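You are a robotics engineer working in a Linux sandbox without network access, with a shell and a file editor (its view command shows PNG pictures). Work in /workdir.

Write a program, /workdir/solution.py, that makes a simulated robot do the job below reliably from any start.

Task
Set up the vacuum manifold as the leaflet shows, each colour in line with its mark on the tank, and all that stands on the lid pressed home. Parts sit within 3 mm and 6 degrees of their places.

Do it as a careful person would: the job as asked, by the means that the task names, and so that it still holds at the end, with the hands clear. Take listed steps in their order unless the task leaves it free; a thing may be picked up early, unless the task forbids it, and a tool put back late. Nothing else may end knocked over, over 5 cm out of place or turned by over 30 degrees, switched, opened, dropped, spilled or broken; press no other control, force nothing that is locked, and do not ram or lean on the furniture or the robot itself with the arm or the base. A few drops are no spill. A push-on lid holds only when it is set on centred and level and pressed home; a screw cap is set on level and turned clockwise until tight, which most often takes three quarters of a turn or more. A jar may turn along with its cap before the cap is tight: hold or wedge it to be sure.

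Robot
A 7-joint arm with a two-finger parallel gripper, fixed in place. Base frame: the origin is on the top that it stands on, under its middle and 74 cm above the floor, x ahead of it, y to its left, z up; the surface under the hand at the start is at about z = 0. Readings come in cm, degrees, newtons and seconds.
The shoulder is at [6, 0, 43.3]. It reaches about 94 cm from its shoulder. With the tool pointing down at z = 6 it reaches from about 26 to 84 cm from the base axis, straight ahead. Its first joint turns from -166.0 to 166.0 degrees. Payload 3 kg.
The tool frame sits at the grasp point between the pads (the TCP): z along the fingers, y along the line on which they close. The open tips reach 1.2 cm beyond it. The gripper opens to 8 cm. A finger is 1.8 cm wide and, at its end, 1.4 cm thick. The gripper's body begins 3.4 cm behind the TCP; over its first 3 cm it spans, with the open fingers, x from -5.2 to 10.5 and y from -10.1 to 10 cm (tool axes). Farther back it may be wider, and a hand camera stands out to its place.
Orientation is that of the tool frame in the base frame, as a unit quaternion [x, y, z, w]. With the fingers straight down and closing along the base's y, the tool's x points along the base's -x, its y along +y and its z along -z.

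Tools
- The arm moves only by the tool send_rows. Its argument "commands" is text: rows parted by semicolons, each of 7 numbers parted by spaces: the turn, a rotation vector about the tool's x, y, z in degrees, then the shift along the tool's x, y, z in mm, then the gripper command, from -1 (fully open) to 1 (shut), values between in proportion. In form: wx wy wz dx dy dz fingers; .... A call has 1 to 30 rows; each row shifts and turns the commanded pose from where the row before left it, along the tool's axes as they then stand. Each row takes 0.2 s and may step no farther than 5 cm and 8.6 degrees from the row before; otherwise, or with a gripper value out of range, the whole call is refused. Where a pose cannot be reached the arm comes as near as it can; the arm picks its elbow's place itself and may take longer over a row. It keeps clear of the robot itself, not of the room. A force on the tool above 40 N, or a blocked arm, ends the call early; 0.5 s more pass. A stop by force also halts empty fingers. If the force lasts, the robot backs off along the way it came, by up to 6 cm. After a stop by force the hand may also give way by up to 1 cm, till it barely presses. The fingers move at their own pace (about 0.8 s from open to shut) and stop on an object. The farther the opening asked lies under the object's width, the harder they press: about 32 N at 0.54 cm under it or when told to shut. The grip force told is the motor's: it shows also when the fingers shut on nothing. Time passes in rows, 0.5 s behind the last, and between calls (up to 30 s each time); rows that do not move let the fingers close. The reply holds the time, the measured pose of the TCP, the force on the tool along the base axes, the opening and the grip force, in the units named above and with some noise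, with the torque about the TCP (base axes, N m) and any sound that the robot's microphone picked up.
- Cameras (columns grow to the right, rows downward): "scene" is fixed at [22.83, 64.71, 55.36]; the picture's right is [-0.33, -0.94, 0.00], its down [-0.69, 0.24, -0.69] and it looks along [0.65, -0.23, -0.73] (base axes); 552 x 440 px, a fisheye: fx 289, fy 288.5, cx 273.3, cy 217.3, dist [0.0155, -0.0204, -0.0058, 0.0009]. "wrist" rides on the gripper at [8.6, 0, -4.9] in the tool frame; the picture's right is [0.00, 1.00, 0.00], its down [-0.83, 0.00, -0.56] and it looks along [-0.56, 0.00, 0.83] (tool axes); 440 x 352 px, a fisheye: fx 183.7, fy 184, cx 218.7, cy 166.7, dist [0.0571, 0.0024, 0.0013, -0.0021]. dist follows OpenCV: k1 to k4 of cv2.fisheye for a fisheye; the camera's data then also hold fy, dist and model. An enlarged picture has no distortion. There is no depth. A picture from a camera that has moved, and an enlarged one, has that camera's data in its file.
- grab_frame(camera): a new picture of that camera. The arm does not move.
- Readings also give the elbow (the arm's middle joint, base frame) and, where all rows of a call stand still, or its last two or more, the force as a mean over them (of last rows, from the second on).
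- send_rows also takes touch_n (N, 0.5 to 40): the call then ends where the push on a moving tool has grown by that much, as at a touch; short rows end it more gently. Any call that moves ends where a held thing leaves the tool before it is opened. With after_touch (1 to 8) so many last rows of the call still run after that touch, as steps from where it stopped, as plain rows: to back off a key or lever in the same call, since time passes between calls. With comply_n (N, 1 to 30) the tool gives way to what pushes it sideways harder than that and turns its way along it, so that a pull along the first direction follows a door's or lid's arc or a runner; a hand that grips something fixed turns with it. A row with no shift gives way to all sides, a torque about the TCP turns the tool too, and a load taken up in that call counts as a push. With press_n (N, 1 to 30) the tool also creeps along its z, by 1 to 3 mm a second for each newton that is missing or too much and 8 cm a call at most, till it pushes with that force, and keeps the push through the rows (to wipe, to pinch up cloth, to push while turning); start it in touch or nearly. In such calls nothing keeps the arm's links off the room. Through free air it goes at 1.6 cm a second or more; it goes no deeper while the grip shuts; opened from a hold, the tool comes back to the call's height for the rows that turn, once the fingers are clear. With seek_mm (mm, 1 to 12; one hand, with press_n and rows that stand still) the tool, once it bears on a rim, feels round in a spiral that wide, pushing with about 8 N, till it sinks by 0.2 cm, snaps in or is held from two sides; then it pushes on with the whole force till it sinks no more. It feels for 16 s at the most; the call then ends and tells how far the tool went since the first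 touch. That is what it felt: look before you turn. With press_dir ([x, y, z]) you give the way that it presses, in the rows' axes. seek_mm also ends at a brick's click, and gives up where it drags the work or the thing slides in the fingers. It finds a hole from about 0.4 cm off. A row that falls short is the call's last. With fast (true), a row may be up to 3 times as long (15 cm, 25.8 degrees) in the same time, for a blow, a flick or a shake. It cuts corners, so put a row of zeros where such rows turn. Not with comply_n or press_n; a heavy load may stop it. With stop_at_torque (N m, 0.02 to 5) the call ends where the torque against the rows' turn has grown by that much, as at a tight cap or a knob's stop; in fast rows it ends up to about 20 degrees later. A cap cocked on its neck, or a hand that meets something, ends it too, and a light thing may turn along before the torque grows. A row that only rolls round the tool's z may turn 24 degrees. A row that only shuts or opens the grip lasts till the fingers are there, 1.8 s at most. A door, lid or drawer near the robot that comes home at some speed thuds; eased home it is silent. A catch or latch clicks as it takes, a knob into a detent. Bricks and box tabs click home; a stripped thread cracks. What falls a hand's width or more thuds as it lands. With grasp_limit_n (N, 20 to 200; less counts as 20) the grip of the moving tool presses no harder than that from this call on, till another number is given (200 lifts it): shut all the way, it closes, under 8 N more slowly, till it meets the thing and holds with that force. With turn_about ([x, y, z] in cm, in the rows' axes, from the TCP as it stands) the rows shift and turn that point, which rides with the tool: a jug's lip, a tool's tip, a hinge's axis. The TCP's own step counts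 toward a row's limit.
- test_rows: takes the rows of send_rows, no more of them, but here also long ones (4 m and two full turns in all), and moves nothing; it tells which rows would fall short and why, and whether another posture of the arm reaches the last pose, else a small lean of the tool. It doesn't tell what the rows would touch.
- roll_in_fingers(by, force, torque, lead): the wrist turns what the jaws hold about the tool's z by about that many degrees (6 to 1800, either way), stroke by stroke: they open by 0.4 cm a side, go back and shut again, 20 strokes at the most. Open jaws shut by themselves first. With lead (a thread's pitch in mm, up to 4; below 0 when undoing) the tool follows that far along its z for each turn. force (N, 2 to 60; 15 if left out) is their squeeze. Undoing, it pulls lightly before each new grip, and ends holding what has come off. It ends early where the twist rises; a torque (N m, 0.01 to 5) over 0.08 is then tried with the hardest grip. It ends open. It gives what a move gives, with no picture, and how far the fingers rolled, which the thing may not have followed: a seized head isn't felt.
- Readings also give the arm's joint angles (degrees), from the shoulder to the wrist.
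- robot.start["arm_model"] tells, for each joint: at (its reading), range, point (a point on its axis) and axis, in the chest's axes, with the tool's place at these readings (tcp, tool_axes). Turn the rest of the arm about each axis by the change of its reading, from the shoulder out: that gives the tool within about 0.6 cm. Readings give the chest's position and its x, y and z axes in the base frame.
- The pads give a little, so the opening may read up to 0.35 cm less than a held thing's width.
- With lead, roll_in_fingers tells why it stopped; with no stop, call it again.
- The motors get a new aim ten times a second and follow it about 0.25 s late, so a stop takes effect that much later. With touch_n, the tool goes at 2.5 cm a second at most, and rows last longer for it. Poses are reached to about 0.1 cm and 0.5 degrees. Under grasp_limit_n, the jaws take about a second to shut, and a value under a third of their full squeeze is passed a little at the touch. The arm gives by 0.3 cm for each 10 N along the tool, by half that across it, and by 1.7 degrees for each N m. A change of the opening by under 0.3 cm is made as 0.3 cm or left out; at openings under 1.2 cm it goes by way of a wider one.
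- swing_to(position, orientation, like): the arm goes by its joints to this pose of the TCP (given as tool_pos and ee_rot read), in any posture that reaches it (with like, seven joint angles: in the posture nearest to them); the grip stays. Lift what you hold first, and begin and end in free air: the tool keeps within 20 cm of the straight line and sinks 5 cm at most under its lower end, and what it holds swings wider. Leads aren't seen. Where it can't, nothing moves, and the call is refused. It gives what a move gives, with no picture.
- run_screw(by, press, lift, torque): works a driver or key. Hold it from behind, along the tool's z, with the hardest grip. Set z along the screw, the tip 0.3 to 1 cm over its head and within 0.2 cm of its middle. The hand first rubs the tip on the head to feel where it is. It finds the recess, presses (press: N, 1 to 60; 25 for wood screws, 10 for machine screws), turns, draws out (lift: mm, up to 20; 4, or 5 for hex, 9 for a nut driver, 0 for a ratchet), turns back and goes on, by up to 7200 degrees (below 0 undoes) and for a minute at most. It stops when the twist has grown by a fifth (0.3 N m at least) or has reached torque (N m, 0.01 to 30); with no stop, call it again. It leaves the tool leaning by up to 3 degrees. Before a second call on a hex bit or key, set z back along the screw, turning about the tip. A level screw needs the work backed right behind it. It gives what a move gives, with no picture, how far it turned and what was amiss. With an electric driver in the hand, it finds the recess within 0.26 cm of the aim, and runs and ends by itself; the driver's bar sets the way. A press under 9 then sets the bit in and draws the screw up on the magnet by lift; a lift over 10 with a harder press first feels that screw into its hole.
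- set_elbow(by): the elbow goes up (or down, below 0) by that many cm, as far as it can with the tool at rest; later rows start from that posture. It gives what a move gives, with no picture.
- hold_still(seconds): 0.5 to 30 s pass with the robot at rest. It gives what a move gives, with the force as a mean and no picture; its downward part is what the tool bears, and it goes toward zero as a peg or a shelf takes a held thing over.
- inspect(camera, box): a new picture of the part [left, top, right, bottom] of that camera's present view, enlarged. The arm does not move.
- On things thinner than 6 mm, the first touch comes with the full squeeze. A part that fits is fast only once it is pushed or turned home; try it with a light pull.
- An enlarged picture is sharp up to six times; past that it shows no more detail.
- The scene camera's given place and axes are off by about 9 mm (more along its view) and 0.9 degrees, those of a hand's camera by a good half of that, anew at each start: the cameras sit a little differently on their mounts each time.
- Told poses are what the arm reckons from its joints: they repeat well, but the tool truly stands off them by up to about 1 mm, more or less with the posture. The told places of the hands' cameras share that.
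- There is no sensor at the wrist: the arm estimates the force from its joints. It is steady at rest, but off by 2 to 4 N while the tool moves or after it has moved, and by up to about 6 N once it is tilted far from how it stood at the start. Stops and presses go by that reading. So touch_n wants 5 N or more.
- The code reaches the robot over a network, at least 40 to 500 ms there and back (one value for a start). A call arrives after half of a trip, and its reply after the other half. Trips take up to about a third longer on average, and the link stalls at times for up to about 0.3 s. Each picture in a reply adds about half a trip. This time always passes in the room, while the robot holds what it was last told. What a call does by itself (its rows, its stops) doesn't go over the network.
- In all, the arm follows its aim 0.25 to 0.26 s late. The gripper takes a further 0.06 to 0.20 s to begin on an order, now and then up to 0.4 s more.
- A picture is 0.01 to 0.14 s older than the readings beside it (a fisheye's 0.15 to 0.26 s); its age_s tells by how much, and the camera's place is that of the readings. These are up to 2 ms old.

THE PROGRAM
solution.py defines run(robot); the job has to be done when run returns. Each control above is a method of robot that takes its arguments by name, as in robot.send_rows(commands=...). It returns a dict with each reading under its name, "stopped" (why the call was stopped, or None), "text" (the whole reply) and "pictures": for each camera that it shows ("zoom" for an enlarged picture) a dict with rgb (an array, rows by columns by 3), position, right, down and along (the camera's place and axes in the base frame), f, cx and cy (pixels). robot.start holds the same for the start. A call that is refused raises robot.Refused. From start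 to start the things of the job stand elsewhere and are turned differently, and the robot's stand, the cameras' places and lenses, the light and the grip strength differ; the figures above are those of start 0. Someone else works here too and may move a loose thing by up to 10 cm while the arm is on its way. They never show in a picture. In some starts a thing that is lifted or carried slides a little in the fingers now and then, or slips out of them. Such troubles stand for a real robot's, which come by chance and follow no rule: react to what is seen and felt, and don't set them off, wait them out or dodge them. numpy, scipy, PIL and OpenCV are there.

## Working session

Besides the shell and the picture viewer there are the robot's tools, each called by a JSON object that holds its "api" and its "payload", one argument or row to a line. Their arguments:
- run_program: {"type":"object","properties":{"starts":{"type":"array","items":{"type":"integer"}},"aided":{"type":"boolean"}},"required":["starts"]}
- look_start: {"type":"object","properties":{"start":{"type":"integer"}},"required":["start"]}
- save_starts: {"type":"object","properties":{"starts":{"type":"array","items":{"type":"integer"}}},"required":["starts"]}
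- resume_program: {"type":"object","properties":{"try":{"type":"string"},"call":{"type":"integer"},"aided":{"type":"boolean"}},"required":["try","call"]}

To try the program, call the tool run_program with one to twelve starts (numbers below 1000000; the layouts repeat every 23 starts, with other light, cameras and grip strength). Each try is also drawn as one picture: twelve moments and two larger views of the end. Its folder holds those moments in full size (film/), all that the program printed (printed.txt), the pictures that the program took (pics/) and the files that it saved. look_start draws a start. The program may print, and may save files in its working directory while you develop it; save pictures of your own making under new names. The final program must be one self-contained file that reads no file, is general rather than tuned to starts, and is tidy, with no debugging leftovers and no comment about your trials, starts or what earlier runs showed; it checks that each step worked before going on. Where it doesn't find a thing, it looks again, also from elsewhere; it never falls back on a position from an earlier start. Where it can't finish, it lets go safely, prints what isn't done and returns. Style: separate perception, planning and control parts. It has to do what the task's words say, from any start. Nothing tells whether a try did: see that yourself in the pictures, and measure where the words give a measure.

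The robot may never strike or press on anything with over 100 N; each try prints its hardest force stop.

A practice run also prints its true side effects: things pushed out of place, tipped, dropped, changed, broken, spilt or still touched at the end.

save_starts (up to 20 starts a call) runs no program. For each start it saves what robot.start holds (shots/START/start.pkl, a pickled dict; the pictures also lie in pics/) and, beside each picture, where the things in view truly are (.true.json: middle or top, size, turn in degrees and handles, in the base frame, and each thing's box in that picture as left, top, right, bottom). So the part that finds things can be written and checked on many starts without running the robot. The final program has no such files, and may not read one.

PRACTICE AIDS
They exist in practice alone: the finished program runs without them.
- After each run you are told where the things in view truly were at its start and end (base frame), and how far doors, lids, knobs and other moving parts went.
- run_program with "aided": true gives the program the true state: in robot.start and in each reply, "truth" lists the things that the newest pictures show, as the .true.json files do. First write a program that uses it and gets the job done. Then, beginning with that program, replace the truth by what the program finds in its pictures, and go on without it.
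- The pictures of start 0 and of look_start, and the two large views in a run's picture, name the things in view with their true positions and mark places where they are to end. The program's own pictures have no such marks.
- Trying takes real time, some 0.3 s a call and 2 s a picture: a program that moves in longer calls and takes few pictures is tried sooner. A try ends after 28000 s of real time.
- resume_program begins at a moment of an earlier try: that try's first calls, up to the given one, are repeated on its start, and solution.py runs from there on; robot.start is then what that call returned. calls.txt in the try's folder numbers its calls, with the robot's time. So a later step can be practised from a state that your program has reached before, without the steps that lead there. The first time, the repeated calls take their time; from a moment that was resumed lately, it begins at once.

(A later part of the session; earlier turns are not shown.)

View /workdir/runs/016_start22/film.png

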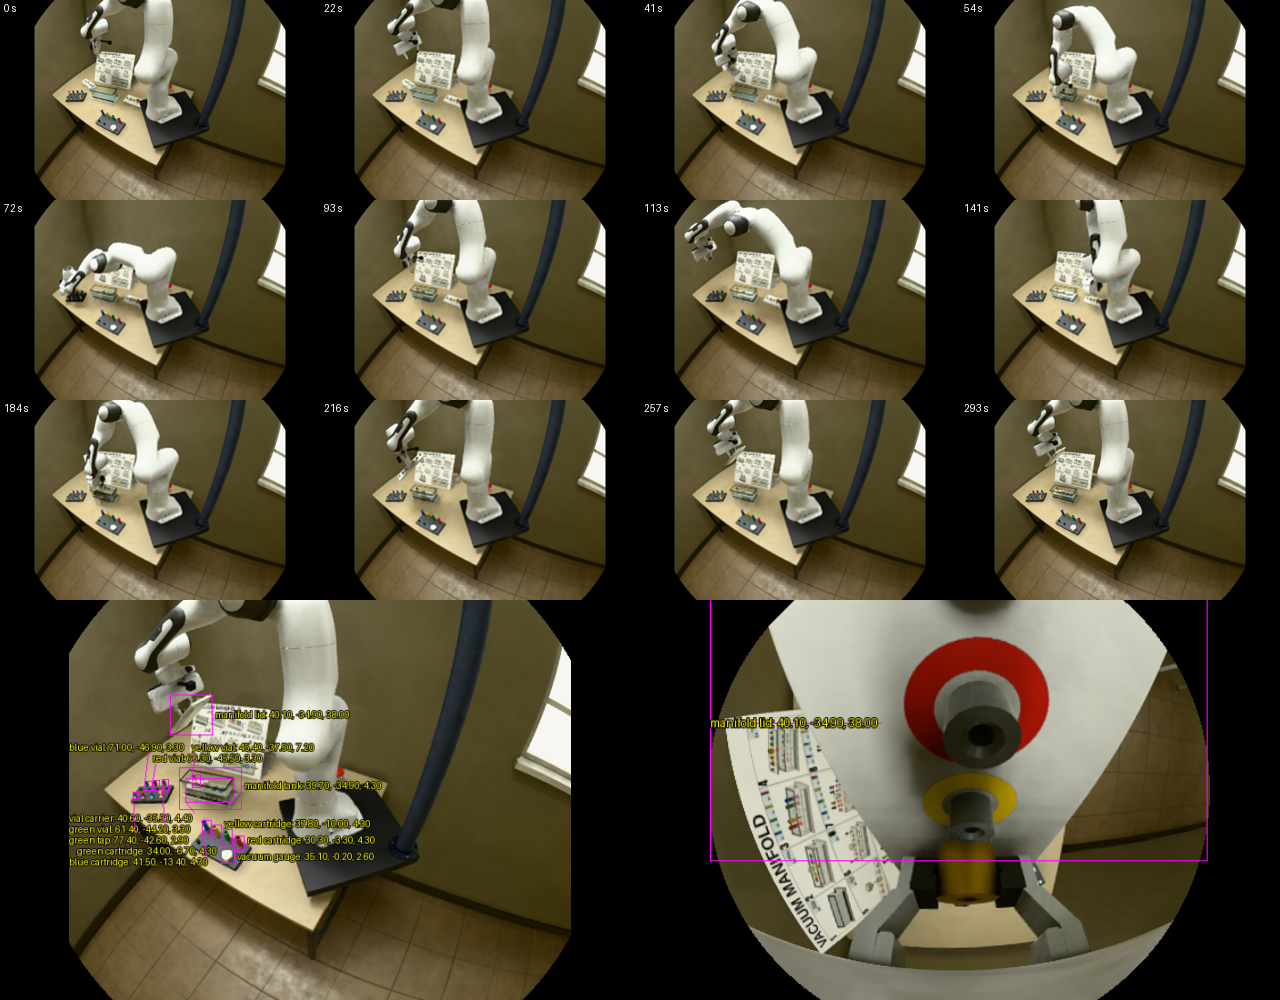

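```bash
cd /workdir; ls; ls dev; wc -l src/*.py; cat dev/build.sh; cat dev/ed.py
```

```text
dev
pics
runs
shots
solution.py
src
src_old
src_old2
start0
v
an1.py
an2.py
an3.py
an4.py
an4b.py
build.sh
core0.py
e1.py
e2.py
e3.py
e4.py
e5.py
e6.py
ed.py
explib.py
hooks.py
lay.py
meas.py
meas2.py
meas3.py
meas4.py
meas5.py
mont.py
show.sh
t_col.py
t_hand.py
t_held.py
t_ik.py
t_moved.py
t_plan.py
t_prof.py
t_ptr.py
t_search.py
t_slide.py
t_tank.py
t_turn.py
v2.py
v3.py
v4.py
v5.py
view.py
x_drop.py
x_short.py
x_stats.py
x_turn.py
  169 src/a_base.py
  319 src/b_models.py
  285 src/c_percept.py
  252 src/d_plan.py
  130 src/e_control.py
  434 src/f_job.py
 1589 total
#!/bin/bash
cd /workdir; cat src/a_base.py src/b_models.py src/c_percept.py src/d_plan.py src/e_control.py src/f_job.py > solution.py
if [ "$1" != final ]; then cat dev/hooks.py >> solution.py; [ -n "$1" ] && cat "$1" >> solution.py; fi
python3 -m pyflakes solution.py 2>/dev/null; python3 -c "import ast;ast.parse(open('solution.py').read())"; wc -l solution.py
def sub(f,a,b):
    f='/workdir/'+f; s=open(f).read(); assert s.count(a)==1,(f,a,s.count(a)); open(f,'w').write(s.replace(a,b))
def between(f,a,b,new):
    f='/workdir/'+f; s=open(f).read(); i=s.index(a); j=s.index(b,i+1); open(f,'w').write(s[:i]+new+s[j:])
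```

```bash
cd /workdir; cat src/a_base.py src/b_models.py
```

```text
"""Sets up the vacuum manifold as its leaflet shows.

The carrier goes into the tank, the vials into the carrier and the lid onto the tank; then
the gauge, the stoppers, the taps and the cartridges are pressed home on the lid.

Lengths are in cm. A pose is a 4 x 4 matrix. The frame of the tank, the carrier and the lid
has x towards the blue end and y away from the side that bears the tank's colour marks.
"""
import heapq
import itertools
from collections import namedtuple

import cv2
import numpy as np
from scipy.spatial.transform import Rotation


class Trouble(Exception):
    """A step did not work; it may be tried again."""


class Dropped(Trouble):
    """The fingers no longer hold what they held."""


class Lost(Trouble):
    """A thing is not where it was last seen."""

    def __init__(self, thing):
        super().__init__(f"the {thing.name} is not where it was")
        self.thing = thing


class Stuck(Exception):
    """The job cannot be carried on."""


# ======================================================================================
# Geometry
# ======================================================================================

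SHOULDER = np.array([6.0, 0.0])


def shift(x=0.0, y=0.0, z=0.0, yaw=0.0):
    """An upright pose; yaw is in degrees."""
    c, s = np.cos(np.radians(yaw)), np.sin(np.radians(yaw))
    return np.array([[c, -s, 0, x], [s, c, 0, y], [0, 0, 1, z], [0, 0, 0, 1.0]])


def nudge(step):
    """The pose made of a shift and a rotation vector in degrees."""
    pose = shift(*step[:3])
    pose[:3, :3] = cv2.Rodrigues(np.radians(np.asarray(step[3:6], float)))[0]
    return pose


def step_between(start, end):
    """The shift and the rotation vector that lead from one pose to another, in its axes."""
    between = invert(start) @ end
    turn = Rotation.from_matrix(between[:3, :3]).as_rotvec(degrees=True)
    return np.r_[between[:3, 3], turn]


def invert(pose):
    return np.linalg.inv(pose)


def apply(pose, points):
    return np.asarray(points, float) @ pose[:3, :3].T + pose[:3, 3]


def raised(pose, by):
    return shift(z=by) @ pose


def at_height(pose, z):
    return raised(pose, z - pose[2, 3])


def wrapped(angle, middle=0.0):
    return (angle - middle + 180) % 360 - 180 + middle


def yaw_of(pose):
    return np.degrees(np.arctan2(pose[1, 0], pose[0, 0]))


def tilt_of(pose):
    return np.degrees(np.arccos(np.clip(pose[2, 2], -1, 1)))


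def hand_pose(point, heading, lean=0.0):
    """The tool at a point, its camera facing the heading, its fingers leaning that way."""
    return shift(*point, heading) @ nudge([0, 0, 0, 0, 180 - lean, 0])


def heading_of(hand):
    return np.degrees(np.arctan2(-hand[0, 1], hand[1, 1]))


def to_polar(hand):
    """Radius and azimuth about the shoulder, height, the wrist's twist and the lean."""
    x, y = hand[:2, 3] - SHOULDER
    azimuth, heading = np.degrees(np.arctan2(y, x)), heading_of(hand)
    fingers = (shift(yaw=-heading) @ hand)[:3, 2]
    return np.array([np.hypot(x, y), azimuth, hand[2, 3], wrapped(azimuth - heading, -45),
                     np.degrees(np.arctan2(fingers[0], -fingers[2]))])


def from_polar(radius, azimuth, z, twist=0.0, lean=0.0):
    x, y = SHOULDER + radius * shift(yaw=azimuth)[:2, 0]
    return hand_pose([x, y, z], azimuth - twist, lean)


class Block:
    """A box or a post that the hand must keep off. Unless it is clear it blocks the view."""

    def __init__(self, pose, half, rounding=0.0, clear=False):
        self.pose, self.half = pose, np.asarray(half, float)
        self.rounding, self.clear = rounding, clear

    @classmethod
    def box(cls, x, y, half_x, half_y, bottom, top, rounding=0.0):
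        return cls(shift(x, y, (bottom + top) / 2), [half_x, half_y, (top - bottom) / 2], rounding)

    @classmethod
    def post(cls, x, y, radius, bottom, top):
        return cls.box(x, y, radius, radius, bottom, top, radius)

    def placed(self, pose):
        return Block(pose @ self.pose, self.half, self.rounding, self.clear)

    def corners(self):
        return apply(self.pose, np.array(list(itertools.product((-1, 1), repeat=3))) * self.half)

    def skin(self, spacing):
        """Points on the block's faces."""
        lines = [np.linspace(-h, h, int(np.ceil(2 * h / spacing)) + 1) for h in self.half]
        grid = np.stack(np.meshgrid(*lines), -1).reshape(-1, 3)
        grid = grid[np.isclose(np.abs(grid), self.half).any(1)]
        if self.rounding:
            reach = np.linalg.norm(grid[:, :2], axis=1, keepdims=True)
            grid[:, :2] *= self.rounding / np.maximum(reach, self.rounding)
        return apply(self.pose, grid)

    def distance(self, points):
        """How far each point lies outside the block."""
        local = self.pose[:3, :3].T @ (points - self.pose[:3, 3]).T
        x, y, z = np.maximum(np.abs(local) - self.half[:, None]
                             + [[self.rounding], [self.rounding], [0]], 0)
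        return np.sqrt(np.maximum(np.sqrt(x * x + y * y) - self.rounding, 0) ** 2 + z * z)

    def hides(self, points, eye):
        """Which points the block hides from an eye; those on its own faces stay visible."""
        local, half = invert(self.pose), self.half - 0.1
        points = apply(local, points)
        ray = apply(local, eye) - points + 1e-9
        first, second = (-half - points) / ray, (half - points) / ray
        enter, leave = np.minimum(first, second).max(1), np.maximum(first, second).min(1)
        if self.rounding:
            square = (ray[:, :2] ** 2).sum(1)
            middle = -(points[:, :2] * ray[:, :2]).sum(1) / square
            chord = middle ** 2 + (half[0] ** 2 - (points[:, :2] ** 2).sum(1)) / square
            chord = np.sqrt(np.maximum(chord, 0))
            enter, leave = np.maximum(enter, middle - chord), np.minimum(leave, middle + chord)
        return np.maximum(enter, 0) < np.minimum(leave, 1)


# ======================================================================================
# Models: the measures of the kit and of the robot, and the edges that a camera sees
# ======================================================================================

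TONES = {name: np.array(weights, float) for name, weights in dict(
    red=(1, -1, 0), yellow=(.5, .5, -1), green=(-1, 1, 0), blue=(-1, 0, 1),
    white=(0, 0, 1), light=(.4, .4, .2), dark=(-.4, -.4, -.2), any=(0, 0, 0)).items()}
HUES = dict(red=2, yellow=48, green=130, blue=215)
STATIONS = dict(red=-6.8, yellow=-3.6, green=3.6, blue=6.8)
END_PORTS = (-10.0, 10.0)
TRAY_COLUMNS, TRAY_ROW, TRAY_TOP = (-7.5, -2.5, 2.5, 7.5), 2.75, 1.8
TANK_FLOOR, TANK_RIM, MARK_HEIGHT = 1.2, 8.6, 1.65
CARRIER_FLOOR, CARRIER_TOP, CARRIER_WIDTH = 0.4, 3.2, 5.9
LID_SPIGOT, LID_TOP, PORT_TOP, SOCKET_TOP = 0.6, 1.8, 2.7, 3.8

# height: from foot to top; entry: how deep the foot goes into its seat; grip: the height
# of the TCP over the foot; lean_rise: what it grows by for each degree that the hand leans;
# width: between the pads; push: the force, in N, under which it slides in; slack: how far
# short of home it may then stand; snaps: it is a push fit; keyed: its turn matters.
Kind = namedtuple("Kind", "name height entry grip lean_rise width push slack snaps keyed")
CARRIER = Kind("carrier", 6.4, TANK_RIM - TANK_FLOOR, 6.2, 0.005, 1.3, 7, 0.45, False, True)
VIAL = Kind("vial", 5.8, CARRIER_TOP - CARRIER_FLOOR, 5.8, 0.02, 1.6, 7, 0.45, False, False)
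LID = Kind("lid", SOCKET_TOP, LID_SPIGOT, 3.3, 0.01, 2.44, 7, 0.18, False, True)
GAUGE = Kind("gauge", 3.7, 1.1, 3.2, 0.0, 3.95, 7, 0.4, True, True)
STOPPER = Kind("stopper", 2.5, 0.8, 2.3, 0.01, 1.26, 7, 0.3, True, False)
TAP = Kind("tap", 3.8, 0.8, 3.65, 0.01, 1.26, 7, 0.3, True, True)
CARTRIDGE = Kind("cartridge", 6.6, 0.8, 5.5, 0.0, 1.56, 14, 0.35, True, False)
COLOURED_BANDS = {VIAL: (4.0, 5.4), TAP: (2.4, 3.7), CARTRIDGE: (3.2, 6.2)}

SHOULDER_HEIGHT, ARM_LENGTHS, ELBOW_OFFSET = 43.3, (31.6, 38.4), 8.25
WRIST_OFFSET, HAND_LENGTH, FINGER_TIP, CAMERA_OFFSET = 8.8, 20.7, 1.2, 8.6
JOINT_RANGES = np.array([[-160, 160], [-96, 96], [-160, 160], [36, 172.5], [-120, 120],
                         [-30, 175], [-204, 114]])
STAND_PLATE = Block.box(-2.6, 4.3, 17.4, 17.4, 6.7, 10.0)
STAND = [STAND_PLATE, Block.post(0, 0, 11.0, 0, 6.7), Block.post(*SHOULDER, 8.5, 10.0, 50.0)]
HAND_BODY = [Block.box(0, 0, 2.1, 10.3, -11.5, -3.4), Block.box(-4.2, 0, 1.1, 2.0, -8.8, -4.4),
             Block(nudge([9.45, 0, -6.6, 0, -34, 0]), [1.7, 2.0, 1.3])]


def finger_blocks(opening):
    """The pads and the slanting shanks of the two fingers, in the tool frame."""
    blocks = []
    for side in (-1, 1):
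        blocks.append(Block.box(0, side * (opening / 2 + 0.73), 0.9, 0.73, -0.7, 1.2))
        blocks.append(Block(nudge([0, side * (opening / 2 + 1.8), -1.7, side * 33, 0, 0]),
                            [1.05, 0.35, 1.25]))
    return blocks


Samples = namedtuple("Samples", "points tangents outward tones")


class Outline:
    """Points on a thing's edges. Each has a tone that is stronger inside than outside."""

    def __init__(self):
        self.rows = np.zeros((0, 5, 3))
        self.tubes = []

    def _add(self, points, tangents, outward, tone, facing):
        columns = np.broadcast_arrays(points, tangents, outward, tone, facing)
        self.rows = np.concatenate([self.rows, np.stack(columns, 1)])
        return self

    @staticmethod
    def _circle(x, y, z, radius, count):
        angles = np.arange(count) * 2 * np.pi / count
        radial = np.c_[np.cos(angles), np.sin(angles), np.zeros(count)]
        return [x, y, z] + radius * radial, np.cross([0, 0, 1], radial), radial

    def disc(self, x, y, z, radius, tone, count=24, far_only=False):
        """The border of a level disc."""
        points, tangents, radial = self._circle(x, y, z, radius, count)
        return self._add(points, tangents, radial, tone, [0, 0, 0.2] - radial * far_only)

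    def hem(self, z, radius, tone, way, count=40):
        """The lower (way -1) or upper (way 1) border of a band round the z axis."""
        points, tangents, radial = self._circle(0, 0, z, radius, count)
        return self._add(points, tangents, [0, 0, way], tone, radial)

    def line(self, start, end, outward, tone, count, facing=(0, 0, 0)):
        start, end = np.array(start, float), np.array(end, float)
        points = np.linspace(start, end, count + 2)[1:-1]
        return self._add(points, (end - start) / np.linalg.norm(end - start), outward, tone, facing)

    def rectangle(self, half_x, half_y, z, tone, facing=0, counts=(22, 12)):
        """The border of a level plate; facing 1 keeps its near sides, -1 its far sides."""
        for side in (-1, 1):
            across, along = np.array([0, side, 0]), np.array([side, 0, 0])
            self.line([-half_x, side * half_y, z], [half_x, side * half_y, z], across, tone,
                      counts[0], facing * across)
            self.line([side * half_x, -half_y, z], [side * half_x, half_y, z], along, tone,
                      counts[1], facing * along)
        return self

    def tube(self, bottom, top, radius, tone, count=8):
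        """The two flanks of a cylinder round the z axis."""
        self.tubes.append((np.eye(4), np.linspace(bottom, top, count + 2)[1:-1], radius, tone))
        return self

    def join(self, other, pose):
        rows = other.rows.copy()
        rows[:, 0] = apply(pose, rows[:, 0])
        rows[:, [1, 2, 4]] = rows[:, [1, 2, 4]] @ pose[:3, :3].T
        self.rows = np.concatenate([self.rows, rows])
        self.tubes += [(pose @ tube[0],) + tube[1:] for tube in other.tubes]
        return self

    def rims(self):
        """The outline without the flanks of its cylinders."""
        outline = Outline()
        outline.rows = self.rows
        return outline

    def seen_from(self, eye):
        """The samples that face an eye, given in the thing's frame."""
        sight = eye - self.rows[:, 0]
        sight /= np.linalg.norm(sight, axis=1, keepdims=True)
        grazing = np.where(np.abs(self.rows[:, 2, 2]) > 0.5, 0.2, 0.0)
        rows = [self.rows[(self.rows[:, 4] * sight).sum(1) >= grazing, :4]]
        for pose, heights, radius, tone in self.tubes:
            x, y, _ = apply(invert(pose), eye)
            if np.hypot(x, y) < 3 * radius:
                continue
            for side in (-1, 1):
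                angle = np.arctan2(y, x) + side * np.arccos(radius / np.hypot(x, y))
                outward = pose[:3, :3] @ [np.cos(angle), np.sin(angle), 0]
                points = pose[:3, 3] + radius * outward + np.outer(heights, pose[:3, 2])
                rows.append(np.stack(np.broadcast_arrays(points, pose[:3, 2], outward, tone), 1))
        return Samples(*np.concatenate(rows).transpose(1, 0, 2))


class Thing:
    """Something on the bench. It stands by itself, or at a seat on its holder."""

    def __init__(self, name, outline, blocks, level, kind=None, colour=None):
        self.name, self.outline, self.own_blocks, self.level = name, outline, blocks, level
        self.kind, self.colour = kind, colour
        self.holder, self.seat = None, None

    @property
    def pose(self):
        if self.holder is None or self.seat is None:
            return self.seat
        return self.holder.pose @ self.seat

    def put(self, pose, holder=None):
        self.holder = holder
        self.seat = pose if holder is None or pose is None else invert(holder.pose) @ pose

    def seen_at(self, pose):
        """Notes a new place; whatever bears the thing has moved along with it."""
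        if self.holder is None:
            self.seat = pose
        else:
            self.holder.seen_at(pose @ invert(self.seat))

    def root(self):
        """What stands on the bench and bears the thing."""
        return self if self.holder is None else self.holder.root()

    def landmark(self):
        """The large thing that shows best where this one stands: itself or what bears it."""
        large = self.kind in (None, CARRIER, LID)
        return self if large or self.holder is None else self.holder.landmark()

    def depth(self):
        """How far the thing has to rise to come free of what holds it."""
        return 0.0 if self.holder is None else self.holder.level - self.seat[2, 3]

    def blocks(self, pose=None):
        pose = self.pose if pose is None else pose
        return [] if pose is None else [block.placed(pose) for block in self.own_blocks]

    def corners(self, pose=None):
        return np.concatenate([block.corners() for block in self.blocks(pose)])


def make_tank():
    outline = Outline().rectangle(11.7, 4.0, TANK_RIM, TONES["dark"])
    outline.rectangle(11.0, 3.3, TANK_RIM, TONES["light"])
    blocks = [Block.box(0, 0, 12.5, 5.0, 0, 0.8), Block.box(13.1, 0, 1.5, 0.8, 5.0, 7.0)]
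    for side in (-1, 1):
        blocks.append(Block.box(0, side * 3.65, 11.7, 0.35, TANK_RIM - 0.6, TANK_RIM))
        blocks.append(Block.box(side * 11.35, 0, 0.35, 4.0, TANK_RIM - 0.6, TANK_RIM))
        for wall in (Block.box(0, side * 3.65, 11.7, 0.35, 0.8, TANK_RIM - 0.6),
                     Block.box(side * 11.35, 0, 0.35, 4.0, 0.8, TANK_RIM - 0.6)):
            blocks.append(Block(wall.pose, wall.half, clear=True))
    return Thing("tank", outline, blocks, TANK_RIM)


def colour_rings(z, outer, inner):
    outline = Outline()
    for colour, x in STATIONS.items():
        outline.disc(x, 0, z, outer, TONES[colour]).disc(x, 0, z, inner, -TONES[colour], 18)
    return outline


def make_carrier():
    outline = colour_rings(CARRIER_TOP, 1.5, 0.95)
    outline.rectangle(10.8, 2.9, CARRIER_TOP, TONES["white"], -1, (14, 6))
    blocks = [Block.box(0, 0, 10.8, 3.1, 0, CARRIER_TOP),
              Block.box(0, 0, 1.1, 0.65, CARRIER_TOP, CARRIER.height)]
    return Thing("carrier", outline, blocks, CARRIER_TOP, CARRIER)


def make_lid():
    outline = colour_rings(LID_TOP, 1.42, 0.87)
    outline.rectangle(11.7, 3.98, LID_TOP, TONES["white"], -1, (14, 6))
    blocks = [Block.box(0, 0, 11.7, 4.0, 0, LID_TOP), Block.post(0, 0, 1.22, LID_TOP, SOCKET_TOP)]
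    for x in (*STATIONS.values(), *END_PORTS):
        outline.disc(x, 0, PORT_TOP - 0.08, 0.21, TONES["dark"], 8)
        blocks.append(Block.post(x, 0, 0.55, LID_TOP, PORT_TOP - 0.03))
    return Thing("lid", outline, blocks, LID_TOP, LID)


def make_part(kind, colour=None):
    """A small part, in a frame at its foot."""
    outline, tone = Outline(), TONES.get(colour)
    if kind is VIAL:
        outline.tube(3.8, 5.5, 0.81, tone).hem(3.68, 0.81, tone, -1).hem(5.55, 0.81, tone, 1)
        blocks = [Block.post(0, 0, 0.8, 0, 5.8)]
    elif kind is TAP:
        outline.tube(0.8, 1.5, 0.63, tone, 4).tube(2.4, 3.8, 0.63, tone, 6)
        outline.hem(0.8, 0.63, tone, -1).disc(0, 0, 3.8, 0.63, tone, 24, True)
        outline.disc(0, 0, 3.72, 0.21, -tone, 10)
        blocks = [Block.post(0, 0, 0.63, 0.8, 3.8), Block.box(0, -0.35, 0.35, 1.2, 1.5, 2.2),
                  Block.box(0, -1.35, 0.8, 0.15, 1.55, 2.15)]
    elif kind is CARTRIDGE:
        outline.tube(2.8, 6.0, 0.78, tone, 12).hem(2.8, 0.78, tone, -1)
        outline.disc(0, 0, 6.65, 0.635, -tone).disc(0, 0, 6.65, 1.0, tone, 24, True)
        blocks = [Block.post(0, 0, 0.78, 0.8, 6.4), Block.post(0, 0, 1.0, 6.4, 6.65)]
    elif kind is STOPPER:
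        outline.tube(1.0, 2.4, 0.63, TONES["dark"]).hem(0.95, 0.63, TONES["dark"], -1)
        outline.disc(0, 0, 2.55, 0.63, TONES["dark"], 24, True)
        blocks = [Block.post(0, 0, 0.63, 0.8, 2.5)]
    else:
        outline.disc(0, 0, 3.8, 1.84, TONES["white"], 32).hem(2.05, 1.97, TONES["any"], -1)
        outline.disc(0, 0, 3.8, 1.9, TONES["any"], 32, True)
        blocks = [Block.post(0, 0, 2.0, 2.0, 3.75), Block.post(0, 0, 0.6, 1.1, 2.0)]
    name = kind.name if colour is None else f"{colour} {kind.name}"
    return Thing(name, outline, blocks, kind.height, kind, colour)


def lever_outline():
    """A tap's lever from above: the handle and the barrel that bears it."""
    tone, z = TONES["any"], 1.95
    outline = Outline().line([-0.8, -1.37, z], [0.8, -1.37, z], [0, -1, 0], tone, 12)
    for side in (-1, 1):
        outline.line([side * 0.4, -1.1, z], [side * 0.8, -1.1, z], [0, 1, 0], tone, 4)
        outline.line([side * 0.8, -1.37, z], [side * 0.8, -1.1, z], [side, 0, 0], tone, 2)
        outline.line([side * 0.36, -1.1, 1.85], [side * 0.36, -0.7, 1.85], [side, 0, 0], tone, 3)
    return outline


def needle_outline():
    """The red needle on the gauge's dial."""
    needle = Outline()
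    for side in (-1, 1):
        y = side * 0.05
        needle.line([0.1, y, 3.8], [1.3, y, 3.8], [0, side, 0], TONES["red"], 12)
    return Outline().join(needle, shift(yaw=-45))


POINTERS = {TAP: lever_outline(), GAUGE: needle_outline()}


def make_tray():
    outline = Outline().rectangle(10.0, 5.0, TRAY_TOP, TONES["dark"], -1, (26, 16))
    return Thing("tray", outline, [Block.box(0, 0, 10.0, 5.0, 0, TRAY_TOP)], TRAY_TOP)


def tray_row(side, depth, columns=TRAY_COLUMNS):
    return [shift(x, side * TRAY_ROW, TRAY_TOP - depth) for x in columns]


TRAY_PLANS = {
    "vial tray": {VIAL: tray_row(1, 1.4), TAP: tray_row(-1, TAP.entry)},
    "cartridge tray": {CARTRIDGE: tray_row(1, CARTRIDGE.entry),
                       STOPPER: tray_row(-1, STOPPER.entry, TRAY_COLUMNS[:2]),
                       GAUGE: tray_row(-1, GAUGE.entry, [6.0])},
}


class Bench:
    """All that is known of the things and of their places."""

    def __init__(self):
        self.tank, self.carrier, self.lid = make_tank(), make_carrier(), make_lid()
        self.trays = []
        self.things = [self.tank, self.carrier, self.lid]

    def parts(self, kind, colour=None):
        return [thing for thing in self.things if thing.kind is kind and thing.colour == colour]

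    def family(self, thing):
        """The thing and all that it bears."""
        borne = [self.family(other) for other in self.things if other.holder is thing]
        return sum(borne, [thing])

    def held(self):
        return [thing for thing in self.things
                if thing.holder is not None and not isinstance(thing.holder, Thing)]

    def blocks(self, without=()):
        """The blocks of all that stands, the robot's own stand among it."""
        without = [*without, *self.held()]
        return STAND + [block for thing in self.things if thing not in without
                        for block in thing.blocks()]

    def outline(self, thing):
        """The edges of the thing and of all that sits on it without play, in its frame."""
        outline = Outline().join(thing.outline, np.eye(4))
        for other in self.things:
            if other.holder is thing and thing not in (self.tank, self.carrier):
                outline.join(self.outline(other), other.seat)
        return outline
```

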